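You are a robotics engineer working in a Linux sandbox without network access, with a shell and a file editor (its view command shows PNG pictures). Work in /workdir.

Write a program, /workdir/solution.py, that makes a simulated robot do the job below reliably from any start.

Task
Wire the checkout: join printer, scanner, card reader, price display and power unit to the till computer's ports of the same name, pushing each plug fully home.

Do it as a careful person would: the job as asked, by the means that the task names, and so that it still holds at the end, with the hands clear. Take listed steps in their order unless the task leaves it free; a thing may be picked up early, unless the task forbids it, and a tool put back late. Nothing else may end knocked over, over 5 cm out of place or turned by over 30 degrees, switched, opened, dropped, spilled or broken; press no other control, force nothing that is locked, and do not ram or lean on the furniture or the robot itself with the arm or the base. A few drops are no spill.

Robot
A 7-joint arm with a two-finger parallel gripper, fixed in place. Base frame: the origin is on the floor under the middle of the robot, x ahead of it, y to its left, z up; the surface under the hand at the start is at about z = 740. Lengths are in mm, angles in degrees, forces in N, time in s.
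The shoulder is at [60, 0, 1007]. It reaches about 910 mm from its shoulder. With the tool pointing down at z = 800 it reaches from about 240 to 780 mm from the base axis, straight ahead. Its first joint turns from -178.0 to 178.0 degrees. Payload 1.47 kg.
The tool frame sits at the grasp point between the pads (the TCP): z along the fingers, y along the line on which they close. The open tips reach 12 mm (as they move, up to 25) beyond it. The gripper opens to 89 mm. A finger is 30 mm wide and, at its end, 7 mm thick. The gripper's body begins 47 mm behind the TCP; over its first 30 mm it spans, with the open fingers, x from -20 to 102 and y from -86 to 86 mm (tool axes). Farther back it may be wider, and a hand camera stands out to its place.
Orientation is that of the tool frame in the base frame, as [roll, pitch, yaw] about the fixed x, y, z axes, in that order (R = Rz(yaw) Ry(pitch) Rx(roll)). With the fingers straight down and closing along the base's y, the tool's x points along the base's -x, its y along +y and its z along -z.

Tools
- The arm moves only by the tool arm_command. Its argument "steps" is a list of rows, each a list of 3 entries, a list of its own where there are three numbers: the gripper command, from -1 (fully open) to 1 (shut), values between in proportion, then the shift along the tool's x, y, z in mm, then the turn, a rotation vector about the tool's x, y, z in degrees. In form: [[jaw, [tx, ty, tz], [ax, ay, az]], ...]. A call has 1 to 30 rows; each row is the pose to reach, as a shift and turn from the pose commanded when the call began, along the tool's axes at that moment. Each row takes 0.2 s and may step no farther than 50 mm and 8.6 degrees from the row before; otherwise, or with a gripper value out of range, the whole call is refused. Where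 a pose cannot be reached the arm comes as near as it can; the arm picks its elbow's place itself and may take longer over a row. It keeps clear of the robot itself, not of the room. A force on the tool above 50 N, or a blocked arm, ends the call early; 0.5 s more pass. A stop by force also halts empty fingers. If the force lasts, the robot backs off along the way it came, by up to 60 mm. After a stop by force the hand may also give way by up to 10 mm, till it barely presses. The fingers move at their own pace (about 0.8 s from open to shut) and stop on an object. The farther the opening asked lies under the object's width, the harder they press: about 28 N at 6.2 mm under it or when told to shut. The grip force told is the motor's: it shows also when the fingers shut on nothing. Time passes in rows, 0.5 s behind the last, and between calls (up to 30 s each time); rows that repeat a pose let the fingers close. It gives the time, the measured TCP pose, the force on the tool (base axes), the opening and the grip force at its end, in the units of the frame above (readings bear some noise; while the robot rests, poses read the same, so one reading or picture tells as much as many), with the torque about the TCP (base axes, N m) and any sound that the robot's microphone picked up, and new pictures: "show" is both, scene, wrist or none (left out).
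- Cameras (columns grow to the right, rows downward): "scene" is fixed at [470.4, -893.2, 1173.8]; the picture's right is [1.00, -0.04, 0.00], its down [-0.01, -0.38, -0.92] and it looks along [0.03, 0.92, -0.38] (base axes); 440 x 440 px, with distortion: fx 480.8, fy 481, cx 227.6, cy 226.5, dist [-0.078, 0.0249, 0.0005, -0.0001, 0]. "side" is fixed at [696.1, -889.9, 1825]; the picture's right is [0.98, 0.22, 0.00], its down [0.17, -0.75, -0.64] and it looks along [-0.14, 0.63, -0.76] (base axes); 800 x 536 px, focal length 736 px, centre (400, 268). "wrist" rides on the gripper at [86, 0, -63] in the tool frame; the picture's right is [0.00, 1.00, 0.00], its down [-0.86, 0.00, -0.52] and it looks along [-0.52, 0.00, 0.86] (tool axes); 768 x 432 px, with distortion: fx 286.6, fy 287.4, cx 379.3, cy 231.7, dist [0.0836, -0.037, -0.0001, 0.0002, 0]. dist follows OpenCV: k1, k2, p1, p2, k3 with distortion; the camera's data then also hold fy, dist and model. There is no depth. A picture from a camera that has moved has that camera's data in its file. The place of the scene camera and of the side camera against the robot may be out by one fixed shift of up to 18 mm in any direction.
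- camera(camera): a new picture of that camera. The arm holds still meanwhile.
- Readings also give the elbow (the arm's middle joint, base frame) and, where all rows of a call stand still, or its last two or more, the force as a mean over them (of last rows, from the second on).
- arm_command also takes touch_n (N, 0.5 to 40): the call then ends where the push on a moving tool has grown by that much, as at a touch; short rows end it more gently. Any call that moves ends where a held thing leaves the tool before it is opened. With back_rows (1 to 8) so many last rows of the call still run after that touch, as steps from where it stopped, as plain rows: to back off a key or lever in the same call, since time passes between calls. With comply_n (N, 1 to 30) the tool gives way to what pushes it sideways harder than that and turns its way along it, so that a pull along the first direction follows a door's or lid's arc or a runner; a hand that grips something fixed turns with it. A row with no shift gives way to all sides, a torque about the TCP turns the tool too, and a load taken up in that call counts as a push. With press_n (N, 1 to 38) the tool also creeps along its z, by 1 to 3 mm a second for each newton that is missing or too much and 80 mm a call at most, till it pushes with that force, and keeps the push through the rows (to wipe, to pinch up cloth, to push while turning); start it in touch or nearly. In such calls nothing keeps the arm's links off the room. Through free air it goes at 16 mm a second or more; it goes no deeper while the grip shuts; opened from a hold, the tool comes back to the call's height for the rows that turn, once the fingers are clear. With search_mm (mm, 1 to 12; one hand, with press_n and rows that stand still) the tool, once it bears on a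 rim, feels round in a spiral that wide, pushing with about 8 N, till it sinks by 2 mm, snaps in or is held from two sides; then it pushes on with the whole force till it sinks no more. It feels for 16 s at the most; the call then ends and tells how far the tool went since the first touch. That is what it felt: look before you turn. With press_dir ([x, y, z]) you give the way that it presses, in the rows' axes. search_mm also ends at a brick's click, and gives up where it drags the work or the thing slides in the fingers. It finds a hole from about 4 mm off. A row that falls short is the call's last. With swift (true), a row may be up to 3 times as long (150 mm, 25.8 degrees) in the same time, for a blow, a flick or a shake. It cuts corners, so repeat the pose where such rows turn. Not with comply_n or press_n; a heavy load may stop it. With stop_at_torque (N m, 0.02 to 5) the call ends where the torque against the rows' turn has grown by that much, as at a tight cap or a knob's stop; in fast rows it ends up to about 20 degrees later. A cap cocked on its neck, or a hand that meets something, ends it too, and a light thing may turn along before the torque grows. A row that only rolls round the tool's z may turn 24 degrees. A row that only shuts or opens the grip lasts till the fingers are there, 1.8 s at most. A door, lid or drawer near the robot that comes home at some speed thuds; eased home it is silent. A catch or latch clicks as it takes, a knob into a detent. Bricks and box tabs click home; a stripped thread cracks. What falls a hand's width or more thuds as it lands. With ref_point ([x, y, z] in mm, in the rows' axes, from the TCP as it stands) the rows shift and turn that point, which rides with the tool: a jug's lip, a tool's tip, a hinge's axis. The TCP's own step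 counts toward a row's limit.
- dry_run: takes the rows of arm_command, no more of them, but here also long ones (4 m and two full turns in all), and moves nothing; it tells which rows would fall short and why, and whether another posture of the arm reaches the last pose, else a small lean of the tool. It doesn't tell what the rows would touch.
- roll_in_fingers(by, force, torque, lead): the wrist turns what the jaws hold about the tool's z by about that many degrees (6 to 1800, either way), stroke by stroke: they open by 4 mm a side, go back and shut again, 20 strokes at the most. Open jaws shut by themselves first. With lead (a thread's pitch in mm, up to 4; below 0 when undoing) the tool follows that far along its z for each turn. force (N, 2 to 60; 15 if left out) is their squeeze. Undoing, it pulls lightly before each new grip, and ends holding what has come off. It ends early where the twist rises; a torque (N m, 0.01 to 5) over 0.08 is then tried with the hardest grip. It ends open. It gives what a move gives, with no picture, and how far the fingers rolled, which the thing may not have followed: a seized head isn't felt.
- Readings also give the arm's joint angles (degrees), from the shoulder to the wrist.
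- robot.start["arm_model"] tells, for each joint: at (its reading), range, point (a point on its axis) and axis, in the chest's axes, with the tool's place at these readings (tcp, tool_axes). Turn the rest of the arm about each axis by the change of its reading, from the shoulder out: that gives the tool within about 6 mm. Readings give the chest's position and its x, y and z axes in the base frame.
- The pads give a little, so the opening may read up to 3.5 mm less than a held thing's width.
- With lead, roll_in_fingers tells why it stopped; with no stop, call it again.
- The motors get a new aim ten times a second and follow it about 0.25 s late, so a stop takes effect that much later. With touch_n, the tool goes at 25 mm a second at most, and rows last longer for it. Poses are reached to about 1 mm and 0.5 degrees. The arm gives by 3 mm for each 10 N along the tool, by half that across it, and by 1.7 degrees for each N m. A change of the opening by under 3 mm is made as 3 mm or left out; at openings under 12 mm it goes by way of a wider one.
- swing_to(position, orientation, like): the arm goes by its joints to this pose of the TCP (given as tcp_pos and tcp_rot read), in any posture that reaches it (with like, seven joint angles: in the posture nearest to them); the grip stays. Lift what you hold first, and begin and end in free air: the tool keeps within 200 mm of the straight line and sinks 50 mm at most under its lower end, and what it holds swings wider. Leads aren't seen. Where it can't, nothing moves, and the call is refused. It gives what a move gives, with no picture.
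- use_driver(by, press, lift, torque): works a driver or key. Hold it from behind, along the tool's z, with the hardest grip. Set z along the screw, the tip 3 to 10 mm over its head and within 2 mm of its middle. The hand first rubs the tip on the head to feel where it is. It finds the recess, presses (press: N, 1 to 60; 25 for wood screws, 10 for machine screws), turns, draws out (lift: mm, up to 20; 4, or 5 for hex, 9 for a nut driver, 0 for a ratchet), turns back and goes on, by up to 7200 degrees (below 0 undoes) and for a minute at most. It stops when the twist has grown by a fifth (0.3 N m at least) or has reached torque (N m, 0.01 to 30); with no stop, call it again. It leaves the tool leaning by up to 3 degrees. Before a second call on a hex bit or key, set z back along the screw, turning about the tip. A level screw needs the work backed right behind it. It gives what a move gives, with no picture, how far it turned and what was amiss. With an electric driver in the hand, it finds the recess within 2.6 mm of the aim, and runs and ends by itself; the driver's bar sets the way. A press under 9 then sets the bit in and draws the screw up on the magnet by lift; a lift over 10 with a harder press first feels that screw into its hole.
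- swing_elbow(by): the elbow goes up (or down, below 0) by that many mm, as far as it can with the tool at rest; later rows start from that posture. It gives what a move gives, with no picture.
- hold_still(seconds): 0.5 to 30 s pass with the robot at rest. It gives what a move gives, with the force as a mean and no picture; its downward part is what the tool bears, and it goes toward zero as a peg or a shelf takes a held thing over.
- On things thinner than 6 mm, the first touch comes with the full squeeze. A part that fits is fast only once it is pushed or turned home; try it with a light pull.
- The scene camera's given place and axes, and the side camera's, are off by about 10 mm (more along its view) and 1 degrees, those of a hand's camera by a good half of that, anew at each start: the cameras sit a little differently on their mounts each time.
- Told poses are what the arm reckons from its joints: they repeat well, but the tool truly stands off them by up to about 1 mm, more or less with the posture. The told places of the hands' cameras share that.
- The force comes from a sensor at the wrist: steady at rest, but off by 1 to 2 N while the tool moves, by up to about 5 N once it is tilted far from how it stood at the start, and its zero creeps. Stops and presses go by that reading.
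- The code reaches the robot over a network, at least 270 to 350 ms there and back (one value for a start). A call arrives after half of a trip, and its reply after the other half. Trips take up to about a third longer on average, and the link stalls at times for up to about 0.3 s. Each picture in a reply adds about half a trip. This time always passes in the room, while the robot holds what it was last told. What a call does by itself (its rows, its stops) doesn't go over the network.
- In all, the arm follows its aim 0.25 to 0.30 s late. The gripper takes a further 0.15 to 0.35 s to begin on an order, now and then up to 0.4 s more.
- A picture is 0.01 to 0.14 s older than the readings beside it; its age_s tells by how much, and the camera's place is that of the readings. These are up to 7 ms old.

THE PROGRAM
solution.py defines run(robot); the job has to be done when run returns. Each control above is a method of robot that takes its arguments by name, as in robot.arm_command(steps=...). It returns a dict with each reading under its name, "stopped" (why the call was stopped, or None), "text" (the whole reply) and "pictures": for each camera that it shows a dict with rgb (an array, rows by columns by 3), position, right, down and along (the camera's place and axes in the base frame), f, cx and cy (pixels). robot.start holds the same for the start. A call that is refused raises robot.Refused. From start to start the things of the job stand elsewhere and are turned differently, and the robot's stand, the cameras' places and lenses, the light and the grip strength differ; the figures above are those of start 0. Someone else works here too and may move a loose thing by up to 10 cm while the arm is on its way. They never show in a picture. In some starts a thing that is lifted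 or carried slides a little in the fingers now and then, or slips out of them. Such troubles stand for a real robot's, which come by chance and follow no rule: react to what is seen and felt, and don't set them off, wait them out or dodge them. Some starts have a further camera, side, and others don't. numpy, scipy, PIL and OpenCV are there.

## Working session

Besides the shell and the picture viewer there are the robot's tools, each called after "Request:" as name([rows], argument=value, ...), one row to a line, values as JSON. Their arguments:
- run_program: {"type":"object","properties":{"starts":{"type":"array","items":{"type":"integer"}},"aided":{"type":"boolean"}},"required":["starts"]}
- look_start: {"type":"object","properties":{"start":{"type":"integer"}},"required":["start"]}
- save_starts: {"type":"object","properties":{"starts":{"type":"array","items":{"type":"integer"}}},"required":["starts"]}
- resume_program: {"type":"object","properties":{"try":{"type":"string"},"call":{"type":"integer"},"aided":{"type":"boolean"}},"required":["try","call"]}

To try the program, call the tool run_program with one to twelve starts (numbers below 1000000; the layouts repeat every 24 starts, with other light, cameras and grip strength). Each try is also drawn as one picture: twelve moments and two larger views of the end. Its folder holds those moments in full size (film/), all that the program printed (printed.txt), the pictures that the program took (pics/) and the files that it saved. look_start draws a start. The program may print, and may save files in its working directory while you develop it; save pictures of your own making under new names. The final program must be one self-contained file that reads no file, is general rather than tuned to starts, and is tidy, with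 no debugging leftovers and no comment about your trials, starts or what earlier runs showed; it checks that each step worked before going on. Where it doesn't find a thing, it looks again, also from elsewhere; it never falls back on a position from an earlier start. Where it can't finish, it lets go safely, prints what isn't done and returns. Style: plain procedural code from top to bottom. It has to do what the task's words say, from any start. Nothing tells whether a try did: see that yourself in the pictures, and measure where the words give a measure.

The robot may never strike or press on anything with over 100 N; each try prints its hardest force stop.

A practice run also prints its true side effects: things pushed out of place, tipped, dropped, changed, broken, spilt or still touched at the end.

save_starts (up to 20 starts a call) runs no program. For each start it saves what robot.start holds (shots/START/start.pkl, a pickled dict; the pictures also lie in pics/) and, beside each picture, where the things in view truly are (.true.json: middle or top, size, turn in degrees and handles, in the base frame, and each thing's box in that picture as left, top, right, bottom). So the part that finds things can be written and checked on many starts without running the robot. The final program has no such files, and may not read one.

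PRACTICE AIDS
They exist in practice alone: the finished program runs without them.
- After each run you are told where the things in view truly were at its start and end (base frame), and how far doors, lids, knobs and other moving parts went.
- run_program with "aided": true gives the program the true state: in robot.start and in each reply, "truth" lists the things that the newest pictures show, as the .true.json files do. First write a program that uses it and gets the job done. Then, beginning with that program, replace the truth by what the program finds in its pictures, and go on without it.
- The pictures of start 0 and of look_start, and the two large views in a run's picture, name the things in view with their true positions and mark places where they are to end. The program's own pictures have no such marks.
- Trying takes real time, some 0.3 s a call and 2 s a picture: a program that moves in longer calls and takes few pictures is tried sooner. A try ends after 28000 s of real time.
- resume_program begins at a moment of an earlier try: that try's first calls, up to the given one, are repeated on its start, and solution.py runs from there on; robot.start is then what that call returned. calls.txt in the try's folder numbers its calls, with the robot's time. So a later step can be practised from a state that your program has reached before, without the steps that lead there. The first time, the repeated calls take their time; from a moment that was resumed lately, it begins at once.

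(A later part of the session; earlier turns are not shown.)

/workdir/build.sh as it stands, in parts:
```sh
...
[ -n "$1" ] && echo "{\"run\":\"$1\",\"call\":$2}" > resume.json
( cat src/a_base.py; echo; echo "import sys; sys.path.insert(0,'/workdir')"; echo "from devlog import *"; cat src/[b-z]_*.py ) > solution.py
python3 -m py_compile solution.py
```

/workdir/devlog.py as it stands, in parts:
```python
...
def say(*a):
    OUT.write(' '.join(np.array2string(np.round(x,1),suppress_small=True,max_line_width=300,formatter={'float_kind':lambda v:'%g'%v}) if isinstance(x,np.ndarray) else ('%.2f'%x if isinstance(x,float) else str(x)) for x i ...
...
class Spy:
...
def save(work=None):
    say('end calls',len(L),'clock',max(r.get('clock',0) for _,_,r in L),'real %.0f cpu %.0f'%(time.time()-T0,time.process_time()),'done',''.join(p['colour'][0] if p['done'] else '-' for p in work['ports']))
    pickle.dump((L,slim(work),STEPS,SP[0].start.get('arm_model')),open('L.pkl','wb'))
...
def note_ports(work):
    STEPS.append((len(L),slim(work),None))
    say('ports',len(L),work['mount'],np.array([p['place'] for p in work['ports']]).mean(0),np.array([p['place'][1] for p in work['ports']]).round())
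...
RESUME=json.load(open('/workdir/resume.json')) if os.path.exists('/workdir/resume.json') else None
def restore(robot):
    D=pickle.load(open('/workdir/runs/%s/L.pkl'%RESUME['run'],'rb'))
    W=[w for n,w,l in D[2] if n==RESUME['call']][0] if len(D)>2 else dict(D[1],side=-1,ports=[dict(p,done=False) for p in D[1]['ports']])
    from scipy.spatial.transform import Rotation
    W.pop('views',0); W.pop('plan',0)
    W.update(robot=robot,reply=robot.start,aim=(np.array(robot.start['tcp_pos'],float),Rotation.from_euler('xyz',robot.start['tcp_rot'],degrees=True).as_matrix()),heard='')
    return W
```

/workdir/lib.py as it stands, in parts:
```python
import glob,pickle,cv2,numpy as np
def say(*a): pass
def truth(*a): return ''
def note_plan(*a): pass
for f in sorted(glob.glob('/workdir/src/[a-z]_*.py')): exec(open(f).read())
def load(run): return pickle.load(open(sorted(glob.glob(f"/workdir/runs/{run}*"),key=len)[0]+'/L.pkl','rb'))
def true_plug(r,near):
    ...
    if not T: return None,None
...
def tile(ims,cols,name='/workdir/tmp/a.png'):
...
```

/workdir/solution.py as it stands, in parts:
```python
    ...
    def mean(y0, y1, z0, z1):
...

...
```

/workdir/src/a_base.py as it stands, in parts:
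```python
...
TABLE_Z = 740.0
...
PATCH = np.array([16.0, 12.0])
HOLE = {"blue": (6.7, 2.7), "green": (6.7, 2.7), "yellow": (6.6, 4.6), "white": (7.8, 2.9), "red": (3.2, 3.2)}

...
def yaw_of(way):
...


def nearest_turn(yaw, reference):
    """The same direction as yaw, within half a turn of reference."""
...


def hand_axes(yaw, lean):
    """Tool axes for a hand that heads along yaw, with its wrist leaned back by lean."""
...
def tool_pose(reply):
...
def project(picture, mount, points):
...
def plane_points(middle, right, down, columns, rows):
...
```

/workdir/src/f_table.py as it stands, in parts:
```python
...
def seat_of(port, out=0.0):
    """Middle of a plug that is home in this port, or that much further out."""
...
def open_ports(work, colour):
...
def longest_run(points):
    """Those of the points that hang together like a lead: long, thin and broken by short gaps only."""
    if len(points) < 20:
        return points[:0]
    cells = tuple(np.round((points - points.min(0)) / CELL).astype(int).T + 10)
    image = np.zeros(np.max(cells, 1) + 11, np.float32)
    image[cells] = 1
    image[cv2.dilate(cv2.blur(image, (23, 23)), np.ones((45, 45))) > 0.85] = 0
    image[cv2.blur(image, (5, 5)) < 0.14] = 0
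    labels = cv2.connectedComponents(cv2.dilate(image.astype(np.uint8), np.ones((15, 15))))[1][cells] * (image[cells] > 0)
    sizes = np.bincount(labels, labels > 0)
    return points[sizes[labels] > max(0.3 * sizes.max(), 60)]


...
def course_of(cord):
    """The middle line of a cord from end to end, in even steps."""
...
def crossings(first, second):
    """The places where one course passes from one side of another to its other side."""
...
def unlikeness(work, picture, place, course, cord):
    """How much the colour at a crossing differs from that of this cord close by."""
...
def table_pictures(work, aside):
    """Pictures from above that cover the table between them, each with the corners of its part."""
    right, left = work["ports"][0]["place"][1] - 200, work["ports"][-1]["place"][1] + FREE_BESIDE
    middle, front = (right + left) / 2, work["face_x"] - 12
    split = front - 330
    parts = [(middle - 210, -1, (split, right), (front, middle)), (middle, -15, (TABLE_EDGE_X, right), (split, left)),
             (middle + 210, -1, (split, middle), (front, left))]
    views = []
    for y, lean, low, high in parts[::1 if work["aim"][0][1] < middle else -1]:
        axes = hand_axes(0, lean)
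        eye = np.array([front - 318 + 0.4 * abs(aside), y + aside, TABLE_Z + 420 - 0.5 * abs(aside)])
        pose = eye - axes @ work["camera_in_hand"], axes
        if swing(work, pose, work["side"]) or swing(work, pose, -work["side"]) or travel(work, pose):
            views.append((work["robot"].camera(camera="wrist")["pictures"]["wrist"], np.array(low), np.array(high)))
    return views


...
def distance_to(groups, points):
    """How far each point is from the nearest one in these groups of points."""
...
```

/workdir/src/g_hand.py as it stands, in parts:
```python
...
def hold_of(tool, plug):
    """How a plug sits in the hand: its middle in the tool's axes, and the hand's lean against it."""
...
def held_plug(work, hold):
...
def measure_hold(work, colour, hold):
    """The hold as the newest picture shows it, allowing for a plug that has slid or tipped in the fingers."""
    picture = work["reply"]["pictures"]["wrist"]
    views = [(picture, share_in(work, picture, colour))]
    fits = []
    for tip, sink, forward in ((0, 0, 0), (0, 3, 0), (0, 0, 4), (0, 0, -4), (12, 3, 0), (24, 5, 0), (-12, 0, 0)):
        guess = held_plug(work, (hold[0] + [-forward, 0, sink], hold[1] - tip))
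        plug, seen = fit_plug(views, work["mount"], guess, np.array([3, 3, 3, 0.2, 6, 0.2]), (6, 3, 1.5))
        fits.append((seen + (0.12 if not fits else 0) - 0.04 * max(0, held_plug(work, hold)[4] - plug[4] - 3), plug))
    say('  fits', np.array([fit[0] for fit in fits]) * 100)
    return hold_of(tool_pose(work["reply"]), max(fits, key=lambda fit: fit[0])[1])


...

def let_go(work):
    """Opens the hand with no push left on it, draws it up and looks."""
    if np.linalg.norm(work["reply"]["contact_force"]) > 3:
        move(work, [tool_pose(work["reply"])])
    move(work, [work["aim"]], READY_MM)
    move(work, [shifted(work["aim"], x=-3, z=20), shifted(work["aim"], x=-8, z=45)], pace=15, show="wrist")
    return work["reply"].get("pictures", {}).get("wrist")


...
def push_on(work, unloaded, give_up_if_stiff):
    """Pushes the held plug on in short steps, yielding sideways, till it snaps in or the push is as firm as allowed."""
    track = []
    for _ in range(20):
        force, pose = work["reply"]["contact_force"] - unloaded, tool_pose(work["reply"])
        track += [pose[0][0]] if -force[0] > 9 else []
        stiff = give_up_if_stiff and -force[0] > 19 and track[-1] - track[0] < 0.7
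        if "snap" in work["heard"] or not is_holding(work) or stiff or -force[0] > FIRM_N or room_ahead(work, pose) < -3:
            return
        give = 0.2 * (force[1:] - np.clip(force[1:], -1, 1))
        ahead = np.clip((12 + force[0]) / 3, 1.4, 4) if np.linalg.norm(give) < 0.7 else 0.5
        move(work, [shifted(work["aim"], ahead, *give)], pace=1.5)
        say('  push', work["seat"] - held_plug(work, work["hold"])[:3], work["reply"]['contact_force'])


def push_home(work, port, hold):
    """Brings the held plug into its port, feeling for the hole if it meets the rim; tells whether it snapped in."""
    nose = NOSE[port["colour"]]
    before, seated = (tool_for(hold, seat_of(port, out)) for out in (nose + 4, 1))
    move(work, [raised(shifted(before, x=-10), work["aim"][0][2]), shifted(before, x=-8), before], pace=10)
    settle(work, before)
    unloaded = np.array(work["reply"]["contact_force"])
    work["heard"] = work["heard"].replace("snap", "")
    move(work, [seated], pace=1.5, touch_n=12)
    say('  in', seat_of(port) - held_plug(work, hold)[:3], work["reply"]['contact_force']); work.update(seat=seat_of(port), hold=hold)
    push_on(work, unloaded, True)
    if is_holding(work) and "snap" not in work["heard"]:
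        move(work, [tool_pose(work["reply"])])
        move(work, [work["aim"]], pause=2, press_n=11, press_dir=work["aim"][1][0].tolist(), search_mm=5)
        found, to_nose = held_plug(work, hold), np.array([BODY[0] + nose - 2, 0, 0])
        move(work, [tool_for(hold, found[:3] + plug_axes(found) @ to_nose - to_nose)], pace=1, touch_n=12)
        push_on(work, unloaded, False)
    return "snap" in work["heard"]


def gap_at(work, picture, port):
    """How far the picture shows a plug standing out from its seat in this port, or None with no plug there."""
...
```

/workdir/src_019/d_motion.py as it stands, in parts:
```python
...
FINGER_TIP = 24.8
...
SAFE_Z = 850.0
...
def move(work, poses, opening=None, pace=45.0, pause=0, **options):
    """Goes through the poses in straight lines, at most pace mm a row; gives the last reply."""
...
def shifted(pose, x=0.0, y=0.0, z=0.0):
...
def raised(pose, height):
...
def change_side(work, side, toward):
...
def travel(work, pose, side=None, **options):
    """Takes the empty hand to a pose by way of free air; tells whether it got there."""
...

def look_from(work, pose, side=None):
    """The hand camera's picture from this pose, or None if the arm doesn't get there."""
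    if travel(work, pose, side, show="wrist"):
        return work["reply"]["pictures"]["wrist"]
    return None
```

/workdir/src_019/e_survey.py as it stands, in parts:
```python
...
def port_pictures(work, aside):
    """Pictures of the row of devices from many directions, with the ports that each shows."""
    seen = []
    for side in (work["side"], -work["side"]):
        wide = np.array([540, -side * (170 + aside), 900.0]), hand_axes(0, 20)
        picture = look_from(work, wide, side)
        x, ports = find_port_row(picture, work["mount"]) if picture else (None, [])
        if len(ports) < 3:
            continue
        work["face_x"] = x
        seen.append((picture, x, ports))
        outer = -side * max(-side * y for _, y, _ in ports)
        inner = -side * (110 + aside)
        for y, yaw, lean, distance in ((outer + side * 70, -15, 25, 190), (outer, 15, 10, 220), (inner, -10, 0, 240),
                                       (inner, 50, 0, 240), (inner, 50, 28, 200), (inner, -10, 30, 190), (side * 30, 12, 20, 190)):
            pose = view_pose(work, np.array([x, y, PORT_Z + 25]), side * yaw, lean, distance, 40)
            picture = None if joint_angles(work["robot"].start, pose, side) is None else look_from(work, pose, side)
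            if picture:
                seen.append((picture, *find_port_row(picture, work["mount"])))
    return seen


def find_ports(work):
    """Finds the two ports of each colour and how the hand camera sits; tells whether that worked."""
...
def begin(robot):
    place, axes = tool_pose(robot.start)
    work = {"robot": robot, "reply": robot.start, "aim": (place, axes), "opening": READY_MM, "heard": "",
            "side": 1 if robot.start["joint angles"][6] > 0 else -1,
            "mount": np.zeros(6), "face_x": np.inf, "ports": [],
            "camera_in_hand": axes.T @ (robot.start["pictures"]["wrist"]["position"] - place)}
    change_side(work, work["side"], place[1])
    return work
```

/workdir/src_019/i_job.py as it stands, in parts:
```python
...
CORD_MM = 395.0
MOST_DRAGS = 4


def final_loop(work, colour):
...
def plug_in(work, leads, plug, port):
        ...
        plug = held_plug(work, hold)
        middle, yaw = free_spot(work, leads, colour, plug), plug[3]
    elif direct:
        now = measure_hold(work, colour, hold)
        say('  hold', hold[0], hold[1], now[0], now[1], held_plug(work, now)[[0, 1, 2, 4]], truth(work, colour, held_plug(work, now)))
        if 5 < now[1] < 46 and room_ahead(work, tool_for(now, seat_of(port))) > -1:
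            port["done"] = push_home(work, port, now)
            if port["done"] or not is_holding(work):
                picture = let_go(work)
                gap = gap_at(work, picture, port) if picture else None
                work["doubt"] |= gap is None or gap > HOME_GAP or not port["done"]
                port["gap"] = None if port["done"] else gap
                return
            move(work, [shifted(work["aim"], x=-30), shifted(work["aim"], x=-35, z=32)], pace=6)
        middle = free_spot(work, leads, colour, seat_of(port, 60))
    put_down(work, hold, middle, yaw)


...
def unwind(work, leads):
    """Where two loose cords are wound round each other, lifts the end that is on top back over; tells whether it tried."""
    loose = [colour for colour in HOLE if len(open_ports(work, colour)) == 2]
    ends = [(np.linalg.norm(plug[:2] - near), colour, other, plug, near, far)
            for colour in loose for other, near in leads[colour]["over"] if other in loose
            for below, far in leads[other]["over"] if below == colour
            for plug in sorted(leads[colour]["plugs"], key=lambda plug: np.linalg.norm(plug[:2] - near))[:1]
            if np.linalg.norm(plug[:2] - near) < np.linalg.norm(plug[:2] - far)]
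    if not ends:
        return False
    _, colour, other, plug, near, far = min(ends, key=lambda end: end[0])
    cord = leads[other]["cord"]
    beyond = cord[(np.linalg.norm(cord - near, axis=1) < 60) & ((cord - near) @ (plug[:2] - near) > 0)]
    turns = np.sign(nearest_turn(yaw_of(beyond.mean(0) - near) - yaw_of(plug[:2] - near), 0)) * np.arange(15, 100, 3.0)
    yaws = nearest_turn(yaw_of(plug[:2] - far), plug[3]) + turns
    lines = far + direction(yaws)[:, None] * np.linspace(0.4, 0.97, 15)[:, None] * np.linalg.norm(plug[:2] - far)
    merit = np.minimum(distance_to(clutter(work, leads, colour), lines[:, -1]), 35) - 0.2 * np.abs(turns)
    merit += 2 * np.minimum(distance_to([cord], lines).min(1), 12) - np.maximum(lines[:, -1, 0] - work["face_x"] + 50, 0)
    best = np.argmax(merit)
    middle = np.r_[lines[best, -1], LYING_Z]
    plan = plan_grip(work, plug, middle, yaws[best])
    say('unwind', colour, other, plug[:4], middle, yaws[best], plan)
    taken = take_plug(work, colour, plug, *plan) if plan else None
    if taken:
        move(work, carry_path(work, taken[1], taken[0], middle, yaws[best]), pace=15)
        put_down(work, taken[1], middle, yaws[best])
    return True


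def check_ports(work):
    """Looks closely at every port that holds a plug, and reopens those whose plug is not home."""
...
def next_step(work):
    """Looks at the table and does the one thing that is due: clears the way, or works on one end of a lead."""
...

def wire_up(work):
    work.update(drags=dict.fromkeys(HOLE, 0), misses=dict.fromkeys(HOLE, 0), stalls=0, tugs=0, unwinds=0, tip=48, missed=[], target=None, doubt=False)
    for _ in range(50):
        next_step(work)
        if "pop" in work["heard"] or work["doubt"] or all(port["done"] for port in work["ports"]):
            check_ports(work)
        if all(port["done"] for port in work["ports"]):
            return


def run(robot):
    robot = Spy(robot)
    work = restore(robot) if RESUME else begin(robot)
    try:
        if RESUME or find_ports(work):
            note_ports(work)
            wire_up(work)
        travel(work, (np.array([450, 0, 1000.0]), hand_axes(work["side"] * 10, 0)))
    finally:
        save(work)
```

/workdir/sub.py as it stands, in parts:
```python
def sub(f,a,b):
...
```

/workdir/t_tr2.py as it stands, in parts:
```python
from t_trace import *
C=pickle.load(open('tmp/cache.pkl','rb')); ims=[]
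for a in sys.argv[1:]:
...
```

```bash
cd /workdir && python3 - <<'EOF'
import pickle,numpy as np
C=pickle.load(open('tmp/cache.pkl','rb'))
n=np.array([[len(l[c]['cord']) for c in l] for r,S in C.items() if r>'018' for _,_,l in S if l]); print(np.percentile(n,[0,1,50,99,100],axis=0))
from sub import sub
sub('f_table.py','''    return points[sizes[labels] > max(0.3 * sizes.max(), 60)]
''','''    points = points[sizes[labels] > max(0.3 * sizes.max(), 60)]
    return points[::1 + len(points) // 2000]
''')
sub('d_motion.py','''def look_from(work, pose, side=None):
    """The hand camera's picture from this pose, or None if the arm doesn't get there."""
    if travel(work, pose, side, show="wrist"):
        return work["reply"]["pictures"]["wrist"]
    return None
''','''def hand_picture(work):
    """The hand camera's picture from where the arm stands."""
    return (work["reply"].get("pictures") or work["robot"].camera(camera="wrist")["pictures"])["wrist"]


def look_from(work, pose, side=None):
    """The hand camera's picture from this pose, or None if the arm doesn't get there."""
    return hand_picture(work) if travel(work, pose, side, show="wrist") else None
''')
sub('f_table.py','''work["robot"].camera(camera="wrist")["pictures"]["wrist"], np''','''hand_picture(work), np''')
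sub('g_hand.py','''    return work["reply"].get("pictures", {}).get("wrist")
''','')
sub('g_hand.py','''"""Opens the hand with no push left on it, draws it up and looks."""''','''"""Opens the hand with no push left on it and draws it up."""''')
sub('g_hand.py','''z=45)], pace=15, show="wrist")''','''z=45)], pace=15)''')
sub('g_hand.py','''    picture = work["reply"]["pictures"]["wrist"]
''','''    picture = hand_picture(work)
''')
sub('g_hand.py','''    return hold_of(tool_pose(work["reply"]), max(fits, key=lambda fit: fit[0])[1])
''','''    quality, plug = max(fits, key=lambda fit: fit[0])
    return hold_of(tool_pose(work["reply"]), plug) if quality > 0.35 else hold
''')
sub('g_hand.py','''        say('  push', work["seat"] - held_plug(work, work["hold"])[:3], work["reply"]['contact_force'])
''','''        say('  push', SEAT[0] - held_plug(work, SEAT[1])[:3], work["reply"]['contact_force'])
''')
sub('g_hand.py','''; work.update(seat=seat_of(port), hold=hold)''','''; SEAT[:] = seat_of(port), hold''')
sub('i_job.py','''                picture = let_go(work)
                gap = gap_at(work, picture, port) if picture else None
''','''                let_go(work)
                gap = gap_at(work, hand_picture(work), port)
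''')
sub('i_job.py','''    beyond = cord[(np.linalg.norm(cord - near, axis=1) < 60) & ((cord - near) @ (plug[:2] - near) > 0)]
    turns = np.sign(nearest_turn(yaw_of(beyond.mean(0) - near) - yaw_of(plug[:2] - near), 0)) * np.arange(15, 100, 3.0)
''','''    beyond = np.sum(cord[(np.linalg.norm(cord - near, axis=1) < 60) & ((cord - near) @ (plug[:2] - near) > 0)] - near, 0)
    turns = np.sign(nearest_turn(yaw_of(beyond) - yaw_of(plug[:2] - near), 0)) * np.arange(15, 100, 3.0)
''')
s=open('src/i_job.py').read()
s=s[:s.index('def wire_up(')]+'''def wire_up(work):
    """Works step by step till a last look shows every plug home, or the steps are used up."""
    work.update(drags=dict.fromkeys(HOLE, 0), misses=dict.fromkeys(HOLE, 0), stalls=0, tugs=0, unwinds=0, tip=48,
                missed=[], target=None, doubt=False)
    for _ in range(MOST_STEPS):
        next_step(work)
        if "pop" in work["heard"] or work["doubt"] or all(port["done"] for port in work["ports"]):
            check_ports(work)
        if all(port["done"] for port in work["ports"]):
            return


def withdraw(work):
    """Sets down what the hand may still hold and takes it well clear of the table."""
    if work["opening"] == 0:
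        work["aim"] = tool_pose(work["reply"])
        move(work, [shifted(work["aim"], z=TABLE_Z + FINGER_TIP - work["aim"][0][2])], pace=5, touch_n=4)
        let_go(work)
    if not travel(work, (np.array([450, 0, 1000.0]), hand_axes(10 * work["side"], 0))):
        move(work, [raised(work["aim"], SAFE_Z + 50)])


def report(work):
    if not work["ports"]:
        print("Not done: the ports were not found, so nothing is plugged in.")
        return
    missing = [DEVICE[colour] for colour in HOLE if open_ports(work, colour)]
    print("Not done: not joined to the till: " + ", ".join(missing) if missing else "All ten plugs are home.")


def run(robot):
    robot = Spy(robot)  #dev
    work = begin(robot)
    work = restore(robot) if RESUME else work  #dev
    try:
        if RESUME: wire_up(work); return  #dev
        if find_ports(work):
            note_ports(work)  #dev
            wire_up(work)
    except robot.Refused as refusal:
        print("A call was refused:", refusal)
    finally: save(work)  #dev
    withdraw(work)
    report(work)
'''
s=s.replace('MOST_DRAGS = 4\n','MOST_DRAGS = 4\nMOST_STEPS = 50\n')
open('src/i_job.py','w').write(s)
sub('e_survey.py','''    work = {"robot": robot''','''    return {"robot": robot''')
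sub('e_survey.py','''    change_side(work, work["side"], place[1])
    return work
''','')
sub('e_survey.py','''    seen = []
    for aside in (0, 90, -70):''','''    change_side(work, work["side"], work["aim"][0][1])
    seen = []
    for aside in (0, 90, -70):''')
sub('a_base.py','''HOLE = {''','''DEVICE = {"blue": "printer", "green": "scanner", "yellow": "card reader", "white": "price display", "red": "power unit"}
HOLE = {''')
EOF
echo 'SEAT=[0,0]' >> devlog.py
cat > final.sh <<'EOF'
#!/bin/bash
cd /workdir; rm -f resume.json
cat src/[a-z]_*.py | grep -v -E '^\s*(say|note_plan|note_step)\(|#dev$' > solution.py
python3 -m py_compile solution.py && grep -n -E 'say|truth|RESUME|SEAT|Spy|note_(plan|step|ports)' solution.py
EOF
chmod +x final.sh; ./final.sh; python3 -m pyflakes solution.py 2>&1 | head; wc solution.py; ./build.sh; cp -r src src_020
```

```text
[[ 460.   599.   616.   514.   535. ]
 [ 466.8  608.6  704.   546.2  595.4]
 [ 589.   793.  1006.   724.   943. ]
 [1114.8 1036.8 1265.6  907.  1098.4]
 [1148.  1052.  1286.   910.  1106. ]]
python3.13: No module named pyflakes
 1339  8587 67681 solution.py
```

Request:
run_program(starts=[25,37,29,11,14,17,19,21], aided=true)

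```text
start 25: the program ran to its end; ended at 680 s after 344 calls; force stops 0; side effects: none; picture: runs/020_start25/film.png
truly, at the start (base frame, mm): blue lead middle [531.0, 372.0, 743.0]; blue plug middle [654.0, 409.0, 746.0], turned -95.0 degrees; blue plug middle [645.0, 313.0, 746.0], turned -95.0 degrees; green lead middle [434.0, -36.0, 743.0]; green plug middle [536.0, 43.0, 747.0], turned -71.0 degrees; green plug middle [561.0, -48.0, 746.0], turned -74.0 degrees; yellow lead middle [469.0, 146.0, 743.0]; yellow plug middle [573.0, 233.0, 746.0], turned -68.0 degrees; yellow plug middle [591.0, 139.0, 747.0], turned -66.0 degrees; white lead middle [473.0, -181.0, 743.0]; white plug middle [583.0, -115.0, 746.0], turned -81.0 degrees; white plug middle [598.0, -210.0, 746.0], turned -81.0 degrees; red lead middle [544.0, 55.0, 743.0]; red plug middle [669.0, 86.0, 746.0], turned -96.0 degrees; red plug middle [656.0, -9.0, 746.0], turned -98.0 degrees; orange gum box middle [508.0, -460.0, 758.0], turned -92.0 degrees
truly, at the end (base frame, mm): blue lead middle [590.0, 273.0, 753.0]; blue plug middle [696.0, 385.0, 770.0], turned -89.0 degrees; blue plug middle [696.0, 158.0, 770.0], turned -90.0 degrees; green lead middle [581.0, 189.0, 753.0]; green plug middle [696.0, 255.0, 771.0], turned -89.0 degrees; green plug middle [696.0, 111.0, 771.0], turned -90.0 degrees; yellow lead middle [585.0, -33.0, 753.0]; yellow plug middle [698.0, 65.0, 771.0], turned -89.0 degrees; yellow plug middle [698.0, -124.0, 770.0], turned -90.0 degrees; white lead middle [593.0, -104.0, 753.0]; white plug middle [696.0, 19.0, 771.0], turned -90.0 degrees; white plug middle [696.0, -224.0, 771.0], turned -91.0 degrees; red lead middle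 [606.0, -175.0, 755.0]; red plug middle [697.0, -27.0, 770.0], turned -90.0 degrees; red plug middle [696.0, -322.0, 771.0], turned -90.0 degrees
All ten plugs are home.

start 37: the program ran to its end; ended at 1271 s after 641 calls; force stops 0; side effects: none; picture: runs/020_start37/film.png
truly, at the start (base frame, mm): blue lead middle [485.0, 248.0, 743.0]; blue plug middle [582.0, 332.0, 746.0], turned -71.0 degrees; blue plug middle [613.0, 241.0, 746.0], turned -71.0 degrees; green lead middle [440.0, -48.0, 745.0]; green plug middle [574.0, -40.0, 746.0], turned -106.0 degrees; green plug middle [532.0, -131.0, 746.0], turned -107.0 degrees; yellow lead middle [504.0, 62.0, 743.0]; yellow plug middle [595.0, 163.0, 746.0], turned -63.0 degrees; yellow plug middle [628.0, 72.0, 746.0], turned -60.0 degrees; white lead middle [487.0, -317.0, 743.0]; white plug middle [610.0, -280.0, 746.0], turned -96.0 degrees; white plug middle [601.0, -376.0, 746.0], turned -96.0 degrees; red lead middle [538.0, -36.0, 743.0]; red plug middle [664.0, -7.0, 746.0], turned -94.0 degrees; red plug middle [648.0, -100.0, 746.0], turned -101.0 degrees; orange gum box middle [508.0, -560.0, 758.0], turned -92.0 degrees
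truly, at the end (base frame, mm): blue lead middle [590.0, 169.0, 752.0]; blue plug middle [696.0, 285.0, 770.0], turned -89.0 degrees; blue plug middle [696.0, 58.0, 770.0], turned -91.0 degrees; green lead middle [587.0, 77.0, 763.0]; green plug middle [696.0, 155.0, 770.0], turned -90.0 degrees; green plug middle [695.0, 11.0, 771.0], turned -90.0 degrees; yellow lead middle [598.0, -126.0, 752.0]; yellow plug middle [698.0, -35.0, 770.0], turned -90.0 degrees; yellow plug middle [698.0, -225.0, 770.0], turned -90.0 degrees; white lead middle [593.0, -204.0, 752.0]; white plug middle [696.0, -81.0, 770.0], turned -89.0 degrees; white plug middle [696.0, -324.0, 770.0], turned -91.0 degrees; red lead middle [631.0, -256.0, 764.0]; red plug middle [696.0, -127.0, 770.0], turned 90.0 degrees; red plug middle [696.0, -421.0, 770.0], turned 89.0 degrees
All ten plugs are home.

start 29: the program ran to its end; ended at 698 s after 335 calls; force stops 0; side effects: none; picture: runs/020_start29/film.png
truly, at the start (base frame, mm): blue lead middle [437.0, 378.0, 744.0]; blue plug middle [550.0, 433.0, 746.0], turned -84.0 degrees; blue plug middle [560.0, 348.0, 747.0], turned -87.0 degrees; green lead middle [534.0, -5.0, 743.0]; green plug middle [652.0, 29.0, 746.0], turned -90.0 degrees; green plug middle [651.0, -65.0, 746.0], turned -103.0 degrees; yellow lead middle [547.0, 359.0, 743.0]; yellow plug middle [676.0, 366.0, 746.0], turned -108.0 degrees; yellow plug middle [646.0, 274.0, 746.0], turned -108.0 degrees; white lead middle [544.0, -128.0, 743.0]; white plug middle [674.0, -116.0, 746.0], turned -101.0 degrees; white plug middle [643.0, -205.0, 746.0], turned -111.0 degrees; red lead middle [513.0, 167.0, 743.0]; red plug middle [627.0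, 225.0, 746.0], turned -85.0 degrees; red plug middle [636.0, 130.0, 746.0], turned -85.0 degrees
truly, at the end (base frame, mm): blue lead middle [591.0, 375.0, 751.0]; blue plug middle [696.0, 485.0, 769.0], turned -90.0 degrees; blue plug middle [696.0, 258.0, 771.0], turned -90.0 degrees; green lead middle [582.0, 280.0, 753.0]; green plug middle [696.0, 355.0, 771.0], turned -90.0 degrees; green plug middle [696.0, 211.0, 770.0], turned -90.0 degrees; yellow lead middle [586.0, 67.0, 753.0]; yellow plug middle [698.0, 165.0, 771.0], turned -90.0 degrees; yellow plug middle [698.0, -25.0, 771.0], turned -90.0 degrees; white lead middle [594.0, -2.0, 753.0]; white plug middle [696.0, 119.0, 771.0], turned -89.0 degrees; white plug middle [696.0, -125.0, 771.0], turned -91.0 degrees; red lead middle [606.0, -74.0, 755.0]; red plug middle [696.0, 73.0, 771.0], turned -90.0 degrees; red plug middle [697.0, -221.0, 771.0], turned -91.0 degrees; orange gum box middle [508.0, -360.0, 758.0], turned -92.0 degrees
All ten plugs are home.

start 11: the program ran to its end; ended at 631 s after 320 calls; force stops 0; side effects: none; picture: runs/020_start11/film.png
truly, at the start (base frame, mm): blue lead middle [493.0, 371.0, 743.0]; blue plug middle [619.0, 395.0, 746.0], turned -101.0 degrees; blue plug middle [600.0, 301.0, 746.0], turned -101.0 degrees; green lead middle [553.0, -96.0, 743.0]; green plug middle [678.0, -69.0, 746.0], turned -100.0 degrees; green plug middle [662.0, -163.0, 746.0], turned -100.0 degrees; yellow lead middle [497.0, 148.0, 743.0]; yellow plug middle [585.0, 244.0, 746.0], turned -64.0 degrees; yellow plug middle [627.0, 158.0, 746.0], turned -64.0 degrees; white lead middle [531.0, -275.0, 743.0]; white plug middle [657.0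, -252.0, 746.0], turned -102.0 degrees; white plug middle [637.0, -346.0, 746.0], turned -102.0 degrees; red lead middle [554.0, 44.0, 743.0]; red plug middle [680.0, 71.0, 746.0], turned -100.0 degrees; red plug middle [663.0, -24.0, 746.0], turned -100.0 degrees
truly, at the end (base frame, mm): blue lead middle [590.0, 273.0, 753.0]; blue plug middle [696.0, 385.0, 771.0], turned -89.0 degrees; blue plug middle [696.0, 158.0, 771.0], turned -90.0 degrees; green lead middle [582.0, 177.0, 753.0]; green plug middle [696.0, 255.0, 771.0], turned -90.0 degrees; green plug middle [696.0, 111.0, 771.0], turned -90.0 degrees; yellow lead middle [585.0, -35.0, 753.0]; yellow plug middle [698.0, 65.0, 771.0], turned -90.0 degrees; yellow plug middle [698.0, -125.0, 770.0], turned -91.0 degrees; white lead middle [593.0, -102.0, 752.0]; white plug middle [696.0, 19.0, 771.0], turned -89.0 degrees; white plug middle [695.0, -224.0, 771.0], turned -91.0 degrees; red lead middle [606.0, -173.0, 755.0]; red plug middle [696.0, -27.0, 771.0], turned -90.0 degrees; red plug middle [696.0, -322.0, 771.0], turned -90.0 degrees
All ten plugs are home.

start 14: the program ran to its end; ended at 887 s after 400 calls; force stops 0; side effects: none; picture: runs/020_start14/film.png
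truly, at the start (base frame, mm): blue lead middle [554.0, 302.0, 743.0]; blue plug middle [682.0, 294.0, 746.0], turned -116.0 degrees; blue plug middle [640.0, 207.0, 746.0], turned -116.0 degrees; green lead middle [449.0, -158.0, 743.0]; green plug middle [525.0, -55.0, 747.0], turned -58.0 degrees; green plug middle [576.0, -137.0, 746.0], turned -58.0 degrees; yellow lead middle [496.0, 124.0, 743.0]; yellow plug middle [621.0, 159.0, 746.0], turned -96.0 degrees; yellow plug middle [611.0, 64.0, 746.0], turned -96.0 degrees; white lead middle [505.0, -319.0, 743.0]; white plug middle [633.0, -304.0, 746.0], turned -105.0 degrees; white plug middle [607.0, -397.0, 746.0], turned -105.0 degrees; red lead middle [535.0, -41.0, 743.0]; red plug middle [654.0, 22.0, 746.0], turned -97.0 degrees; red plug middle [641.0, -73.0, 746.0], turned -97.0 degrees
truly, at the end (base frame, mm): blue lead middle [590.0, 171.0, 752.0]; blue plug middle [696.0, 285.0, 770.0], turned -89.0 degrees; blue plug middle [695.0, 58.0, 771.0], turned -91.0 degrees; green lead middle [582.0, 86.0, 753.0]; green plug middle [696.0, 155.0, 771.0], turned -90.0 degrees; green plug middle [696.0, 11.0, 771.0], turned -90.0 degrees; yellow lead middle [586.0, -135.0, 753.0]; yellow plug middle [698.0, -35.0, 771.0], turned -90.0 degrees; yellow plug middle [698.0, -225.0, 770.0], turned -90.0 degrees; white lead middle [593.0, -201.0, 752.0]; white plug middle [696.0, -81.0, 771.0], turned -89.0 degrees; white plug middle [696.0, -325.0, 771.0], turned -91.0 degrees; red lead middle [607.0, -278.0, 753.0]; red plug middle [696.0, -127.0, 769.0], turned -90.0 degrees; red plug middle [697.0, -422.0, 771.0], turned -90.0 degrees
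All ten plugs are home.

start 17: the program ran to its end; ended at 730 s after 371 calls; force stops 0; side effects: none; picture: runs/020_start17/film.png
truly, at the start (base frame, mm): blue lead middle [460.0, 163.0, 743.0]; blue plug middle [571.0, 227.0, 746.0], turned -82.0 degrees; blue plug middle [584.0, 132.0, 746.0], turned -82.0 degrees; green lead middle [479.0, -212.0, 744.0]; green plug middle [583.0, -140.0, 746.0], turned -79.0 degrees; green plug middle [607.0, -234.0, 746.0], turned -78.0 degrees; yellow lead middle [563.0, 144.0, 744.0]; yellow plug middle [682.0, 199.0, 746.0], turned -88.0 degrees; yellow plug middle [685.0, 103.0, 746.0], turned -88.0 degrees; white lead middle [538.0, -374.0, 743.0]; white plug middle [666.0, -364.0, 746.0], turned -108.0 degrees; white plug middle [637.0, -456.0, 746.0], turned -108.0 degrees; red lead middle [532.0, -135.0, 743.0]; red plug middle [611.0, -33.0, 746.0], turned -60.0 degrees; red plug middle [659.0, -117.0, 746.0], turned -58.0 degrees
truly, at the end (base frame, mm): blue lead middle [590.0, 173.0, 754.0]; blue plug middle [696.0, 285.0, 770.0], turned -89.0 degrees; blue plug middle [696.0, 58.0, 771.0], turned -90.0 degrees; green lead middle [582.0, 81.0, 754.0]; green plug middle [696.0, 155.0, 771.0], turned -90.0 degrees; green plug middle [696.0, 11.0, 771.0], turned -90.0 degrees; yellow lead middle [586.0, -135.0, 753.0]; yellow plug middle [698.0, -35.0, 771.0], turned -90.0 degrees; yellow plug middle [698.0, -225.0, 771.0], turned -90.0 degrees; white lead middle [594.0, -203.0, 752.0]; white plug middle [696.0, -81.0, 771.0], turned -89.0 degrees; white plug middle [696.0, -325.0, 771.0], turned -91.0 degrees; red lead middle [607.0, -273.0, 755.0]; red plug middle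 [697.0, -127.0, 771.0], turned -90.0 degrees; red plug middle [697.0, -422.0, 771.0], turned -90.0 degrees
All ten plugs are home.

start 19: the program ran to its end; ended at 656 s after 318 calls; force stops 0; side effects: none; picture: runs/020_start19/film.png
truly, at the start (base frame, mm): blue lead middle [530.0, 379.0, 743.0]; blue plug middle [654.0, 412.0, 746.0], turned -97.0 degrees; blue plug middle [642.0, 316.0, 746.0], turned -97.0 degrees; green lead middle [517.0, -64.0, 744.0]; green plug middle [632.0, -9.0, 746.0], turned -87.0 degrees; green plug middle [637.0, -105.0, 746.0], turned -87.0 degrees; yellow lead middle [557.0, 104.0, 743.0]; yellow plug middle [632.0, 211.0, 746.0], turned -57.0 degrees; yellow plug middle [684.0, 130.0, 746.0], turned -57.0 degrees; white lead middle [543.0, -244.0, 743.0]; white plug middle [647.0, -169.0, 746.0], turned -76.0 degrees; white plug middle [670.0, -262.0, 746.0], turned -76.0 degrees; red lead middle [545.0, -21.0, 743.0]; red plug middle [657.0, 41.0, 746.0], turned -83.0 degrees; red plug middle [670.0, -54.0, 746.0], turned -84.0 degrees
truly, at the end (base frame, mm): blue lead middle [590.0, 220.0, 754.0]; blue plug middle [696.0, 335.0, 771.0], turned -90.0 degrees; blue plug middle [696.0, 108.0, 770.0], turned -90.0 degrees; green lead middle [582.0, 138.0, 754.0]; green plug middle [696.0, 205.0, 771.0], turned -90.0 degrees; green plug middle [696.0, 61.0, 771.0], turned -90.0 degrees; yellow lead middle [585.0, -85.0, 753.0]; yellow plug middle [698.0, 15.0, 771.0], turned -90.0 degrees; yellow plug middle [698.0, -175.0, 770.0], turned -90.0 degrees; white lead middle [594.0, -153.0, 752.0]; white plug middle [696.0, -31.0, 771.0], turned -89.0 degrees; white plug middle [696.0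, -275.0, 770.0], turned -91.0 degrees; red lead middle [606.0, -225.0, 753.0]; red plug middle [696.0, -77.0, 770.0], turned -90.0 degrees; red plug middle [696.0, -372.0, 770.0], turned -91.0 degrees
All ten plugs are home.

start 21: the program ran to its end; ended at 640 s after 309 calls; force stops 0; side effects: none; picture: runs/020_start21/film.png
truly, at the start (base frame, mm): blue lead middle [524.0, 268.0, 743.0]; blue plug middle [645.0, 309.0, 746.0], turned -93.0 degrees; blue plug middle [640.0, 213.0, 746.0], turned -93.0 degrees; green lead middle [524.0, -238.0, 743.0]; green plug middle [623.0, -159.0, 746.0], turned -74.0 degrees; green plug middle [652.0, -250.0, 746.0], turned -74.0 degrees; yellow lead middle [554.0, 140.0, 743.0]; yellow plug middle [684.0, 129.0, 746.0], turned -117.0 degrees; yellow plug middle [641.0, 44.0, 746.0], turned -117.0 degrees; white lead middle [463.0, -272.0, 744.0]; white plug middle [574.0, -211.0, 746.0], turned -83.0 degrees; white plug middle [587.0, -306.0, 746.0], turned -82.0 degrees; red lead middle [541.0, -56.0, 743.0]; red plug middle [662.0, -13.0, 746.0], turned -92.0 degrees; red plug middle [658.0, -109.0, 746.0], turned -92.0 degrees
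truly, at the end (base frame, mm): blue lead middle [590.0, 173.0, 753.0]; blue plug middle [696.0, 285.0, 770.0], turned -89.0 degrees; blue plug middle [695.0, 58.0, 770.0], turned -90.0 degrees; green lead middle [582.0, 78.0, 753.0]; green plug middle [696.0, 155.0, 770.0], turned -90.0 degrees; green plug middle [696.0, 11.0, 771.0], turned -90.0 degrees; yellow lead middle [585.0, -136.0, 753.0]; yellow plug middle [697.0, -35.0, 770.0], turned -90.0 degrees; yellow plug middle [698.0, -225.0, 770.0], turned -90.0 degrees; white lead middle [594.0, -197.0, 754.0]; white plug middle [696.0, -81.0, 771.0], turned -89.0 degrees; white plug middle [696.0, -325.0, 771.0], turned -90.0 degrees; red lead middle [607.0, -274.0, 752.0]; red plug middle [696.0, -127.0, 770.0], turned -90.0 degrees; red plug middle [697.0, -422.0, 770.0], turned -90.0 degrees
All ten plugs are home.
```

```bash
cd /workdir; ./sum.sh 020_; python3 maps.py 0.5 4 020_start37:2,3,4,5,6,7,8,9,10,11,12,13,14,16,18,20
```

```text
## 020_start11
P19 [2] park-yb [3] b>385 [4] b>157 [5] g>256 [6] g>111 [7] park-rw [8] w>19 [9] w>-224 [10] r>-26 [11] regrip-r [12] r>-321 [13] y>-124 [14] y>65 end calls 319 clock 626.90 real 605 cpu 36 done rwyrwygbgb 

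## 020_start14
P55 [2] park-yb [3] b>286 [4] b>57 [5] park-gg [6] park-rg #148 [508.5, 333.8, 913.0] F [-0.2, 0.2, -0.5] w 3.50 REACH joint 7 at its end ; short by 15.0 mm and 2.0 degrees) #150 [507.6, 335.2, 945.0] F [-0.3, -0.2, 0.0] w 19.70 REACH joint 7 at its end ; short by 13.0 mm and 1.0 degrees) [7] g>156 [8] g>11 [9] w>-80 [10] w>-324 [11] y>-224 [12] y>-34 [13] regrip-r [14] r>-421 [15] tug-r cord False 20.00 [16] tug-r [17] r>-126 end calls 399 clock 882.80 real 786 cpu 53 done rwyrwygbgb 

## 020_start17
P19 [2] park-yb [3] b>284 [4] b>56 #80 [686.4, 56.8, 796.2] F [-1.0, 0.3, -0.2] w 18.80 the tool went since the first touch: [5.1, 0.5, -1.1] stopped in row 3: it sank and bears again [5] tug-g [6] g>154 [7] g>10 [8] park-rw [9] w>-81 [10] regrip-w [11] w>-325 [12] r>-126 [13] regrip-r [14] r>-422 [15] y>-225 [16] y>-35 end calls 370 clock 726.10 real 710 cpu 42 done rwyrwygbgb 

## 020_start19
P19 [2] park-yb [3] b>106 [4] b>334 [5] park-gg [6] park-rg [7] g>204 [8] g>60 [9] w>-275 [10] w>-31 [11] r>-373 [12] r>-77 [13] y>-175 [14] y>14 end calls 317 clock 651.80 real 675 cpu 39 done rwyrwygbgb 

## 020_start21
P18 [2] park-yb [3] b>287 [4] b>59 [5] park-wg [6] g>157 [7] g>13 [8] r>-419 [9] r>-124 [10] w>-78 [11] regrip-w [12] w>-322 [13] y>-222 [14] y>-32 end calls 308 clock 636.90 real 640 cpu 39 done rwyrwygbgb 

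## 020_start25
P19 [2] unwind-y [3] park-gw [4] park-rw [5] w>-225 [6] w>18 [7] y>-125 [8] y>64 [9] b>384 [10] b>156 [11] g>254 [12] g>110 [13] regrip-r [14] r>-321 [15] r>-27 end calls 343 clock 675.70 real 649 cpu 39 done rwyrwygbgb 

## 020_start29
P18 [2] park-bb [3] park-yb [4] b>485 #72 [684.2, 483.4, 794.9] F [-2.7, 8.3, -8.7] w 19.00 the tool went since the first touch: [6.5, -4.2, -0.2] [5] b>256 [6] park-rg [7] g>354 [8] g>210 [9] w>118 [10] w>-126 [11] y>-25 [12] y>164 [13] r>-222 [14] r>72 end calls 334 clock 693.60 real 673 cpu 41 done rwyrwygbgb 

## 020_start37
P18 [2] park-yb [3] snag yellow red unwind-y [4] b>58 [5] b>286 [6] park-rn [7] park-rn [8] park-rn [9] park-rn [10] tug-g [11] unwind-g [12] unwind-r [13] tug-g [14] g>156 #223 [694.2, 159.5, 792.8] F [-7.0, 1.9, -1.6] w 18.70 the tool went since the first touch: [0.0, 1.1, 7.5] [15] g>12 [16] g>156 [17] g>156 [18] w>-79 [19] w>-323 [20] r>-125 [21] tug-r [22] [23] tug-r cord False 19.60 [24] [25] tug-r cord False 19.60 [26] tug-r cord False 19.60 [27] tug-r cord False 19.60 [28] [29] r>-419 lay flat -48 [30] tug-r #491 [445.1, -90.7, 767.6] F [0.4, -0.1, -0.6] w 2.90 heard: pop reopened red -125.18 None [31] y>-33 [32] tug-y [33] tug-y cord False 19.60 [34] y>-223 [35] tug-r cord False 19.60 [36] r>-419 [37] r>-125 end calls 640 clock 1267.60 real 1241 cpu 88 done rwyrwygbgb 
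```

View /workdir/tmp/a.png

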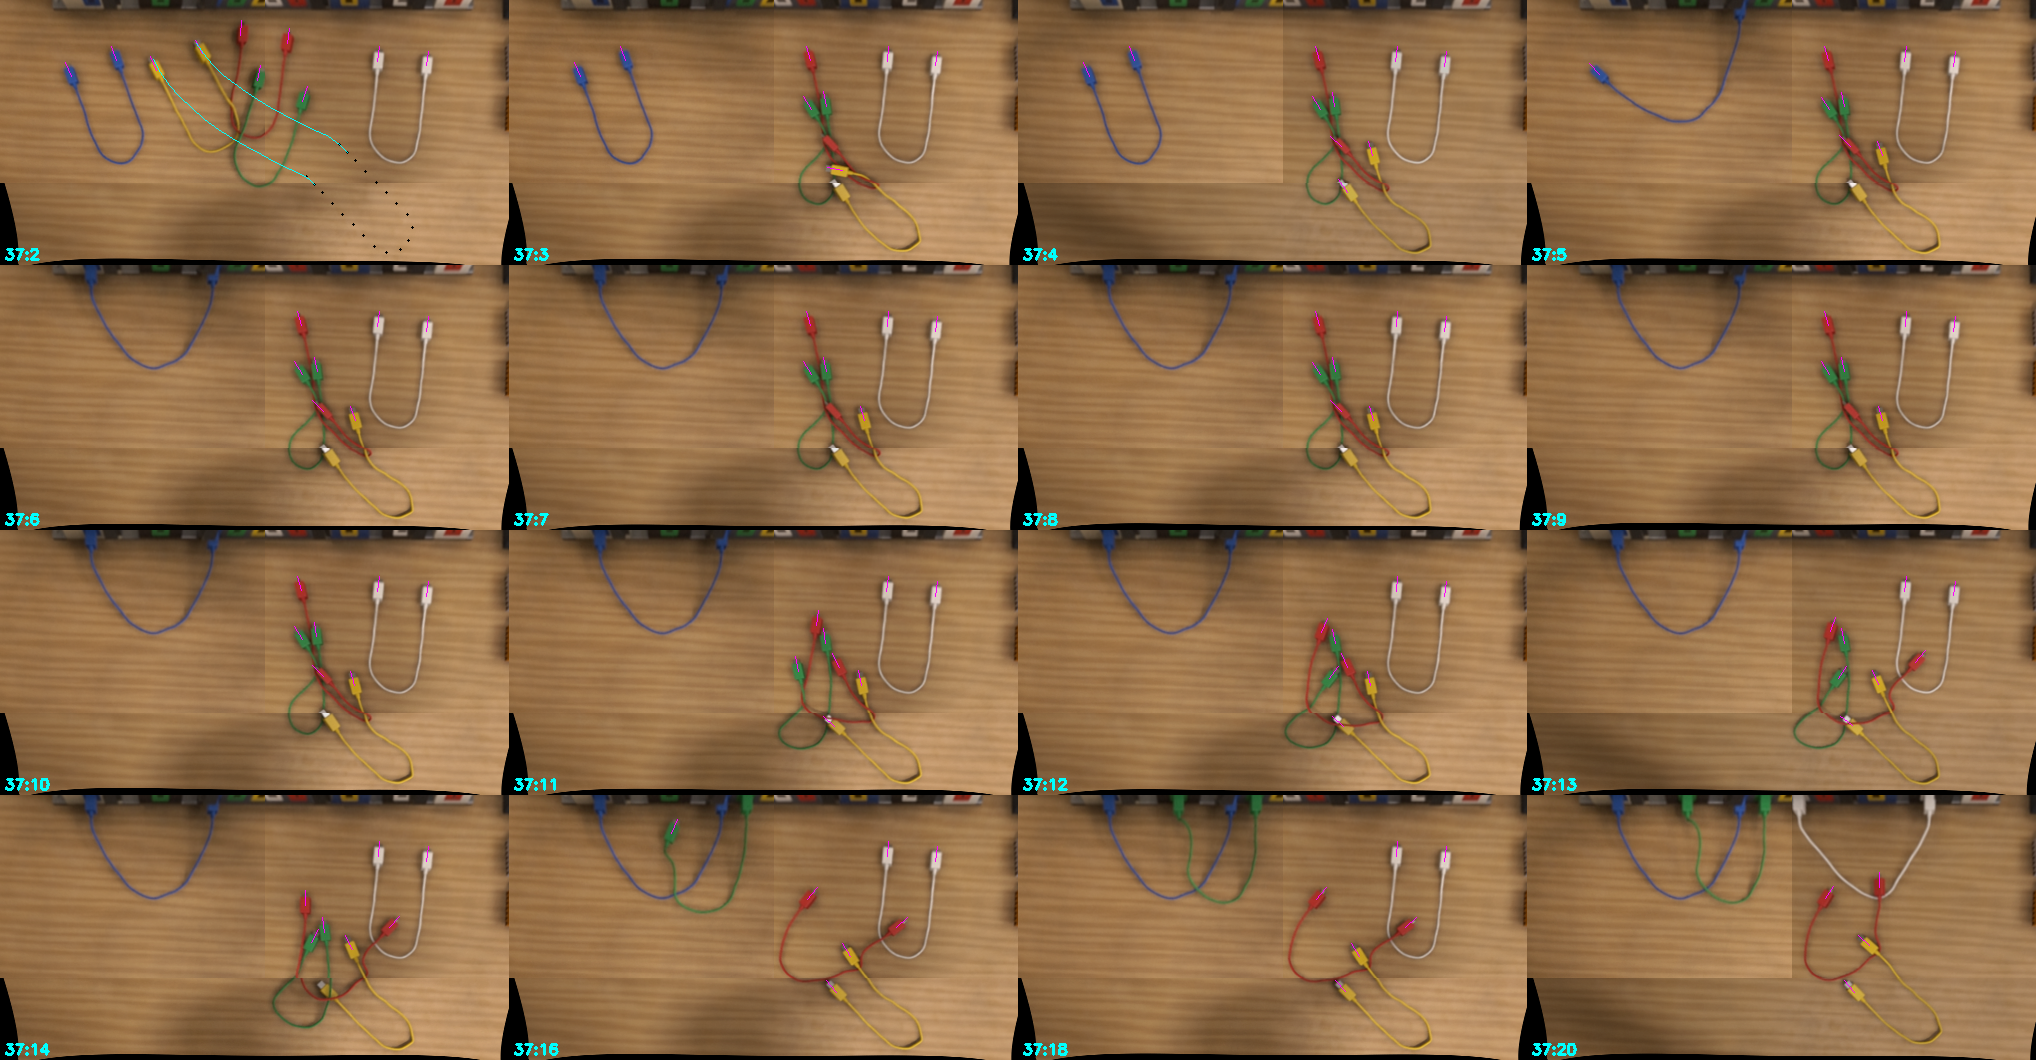

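```bash
cd /workdir && grep '== step 2 ' runs/020_start37/log.txt; head -5 runs/020_start14/log.txt | cut -c1-220; python3 - <<'EOF'
from lib import *
n,w,l=load('020_start37')[2][1]
C={c:course_of(l[c]['cord']) for c in ('yellow','red','green')}
for a,b in combinations(C,2):
    for p in crossings(C[a],C[b]):
        both=np.vstack([C[a],C[b]]); pic=min(w['views'],key=lambda v:np.linalg.norm(np.clip(p,v[1],v[2])-p))[0]
        print(a,b,p.round(),distance_to([l[a]['cord'],l[b]['cord']],both[np.linalg.norm(both-p,axis=1)<12]).max(),[unlikeness(w,pic,p,C[c],l[c]['cord']) for c in (a,b)])
c=np.array([490,0.]); p=min(w['views'],key=lambda v:np.linalg.norm(np.clip(c,v[1],v[2])-c))[0]
s=np.arange(60,-60,-1/5.); pts=plane_points(np.r_[c,743],[0,1,0],[1,0,0],s,s)
im=cv2.remap(p['rgb'],*project(p,w['mount'],pts).astype(np.float32).transpose(2,0,1),cv2.INTER_CUBIC)[...,::-1]
im=np.clip(im*1.3,0,255).astype(np.uint8); im2=im.copy(); px=lambda q:(int((60-q[1]+c[1])*5),int((60-q[0]+c[0])*5))
for k,col in (('yellow',(0,255,255)),('red',(255,0,255)),('green',(0,255,0))):
    for q in l[k]['cord']: cv2.circle(im2,px(q),2,col,-1)
    cv2.polylines(im2,[np.array([px(q) for q in C[k]])],False,(0,0,0),1)
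tile([im,im2],2)
EOF
```

```text
== step 2 call 25 b:(614,242,19)(583,333,23) g:(575,-38,-14)(533,-130,-16) y:(594,163,25)(628,72,28) w:(612,-280,-6)(603,-376,-8) r:(665,-5,-3)(648,-98,-10) y/r
ports 55 [4.6 -2.4 1.8 -0.4 0.1 0.7] [711.8 -70 771.3] [-422 -325 -225 -126 -80 -34 12 58 156 286]
== step 2 call 62 b:(683,294,-25)(641,207,-24) g:(525,-54,33)(576,-136,32) y:(610,63,-7)(620,159,-5) w:(634,-305,-15)(608,-398,-17) r:(642,-72,-7)(654,21,-12) g/r
park yellow blue [422.9 131.5] [228.9 180.1] -10.77 1 0.77 0.77
  cord True 3.50
== step 3 call 77 b:(683,294,-25)(641,207,-23) g:(524,-54,33)(575,-136,32) y:(412,185,-22)(403,113,1) w:(633,-305,-15)(608,-398,-17) r:(641,-73,-7)(654,20,-12) g/r
yellow red [474.   0.] 5.876075325915797 [np.float32(33.661144), np.float32(8.609012)]
yellow red [524.  13.] 2.514128883364941 [np.float32(18.976015), np.float32(52.236977)]
red green [469.  -8.] 5.533974588980469 [np.float32(58.512367), np.float32(4.058983)]
```

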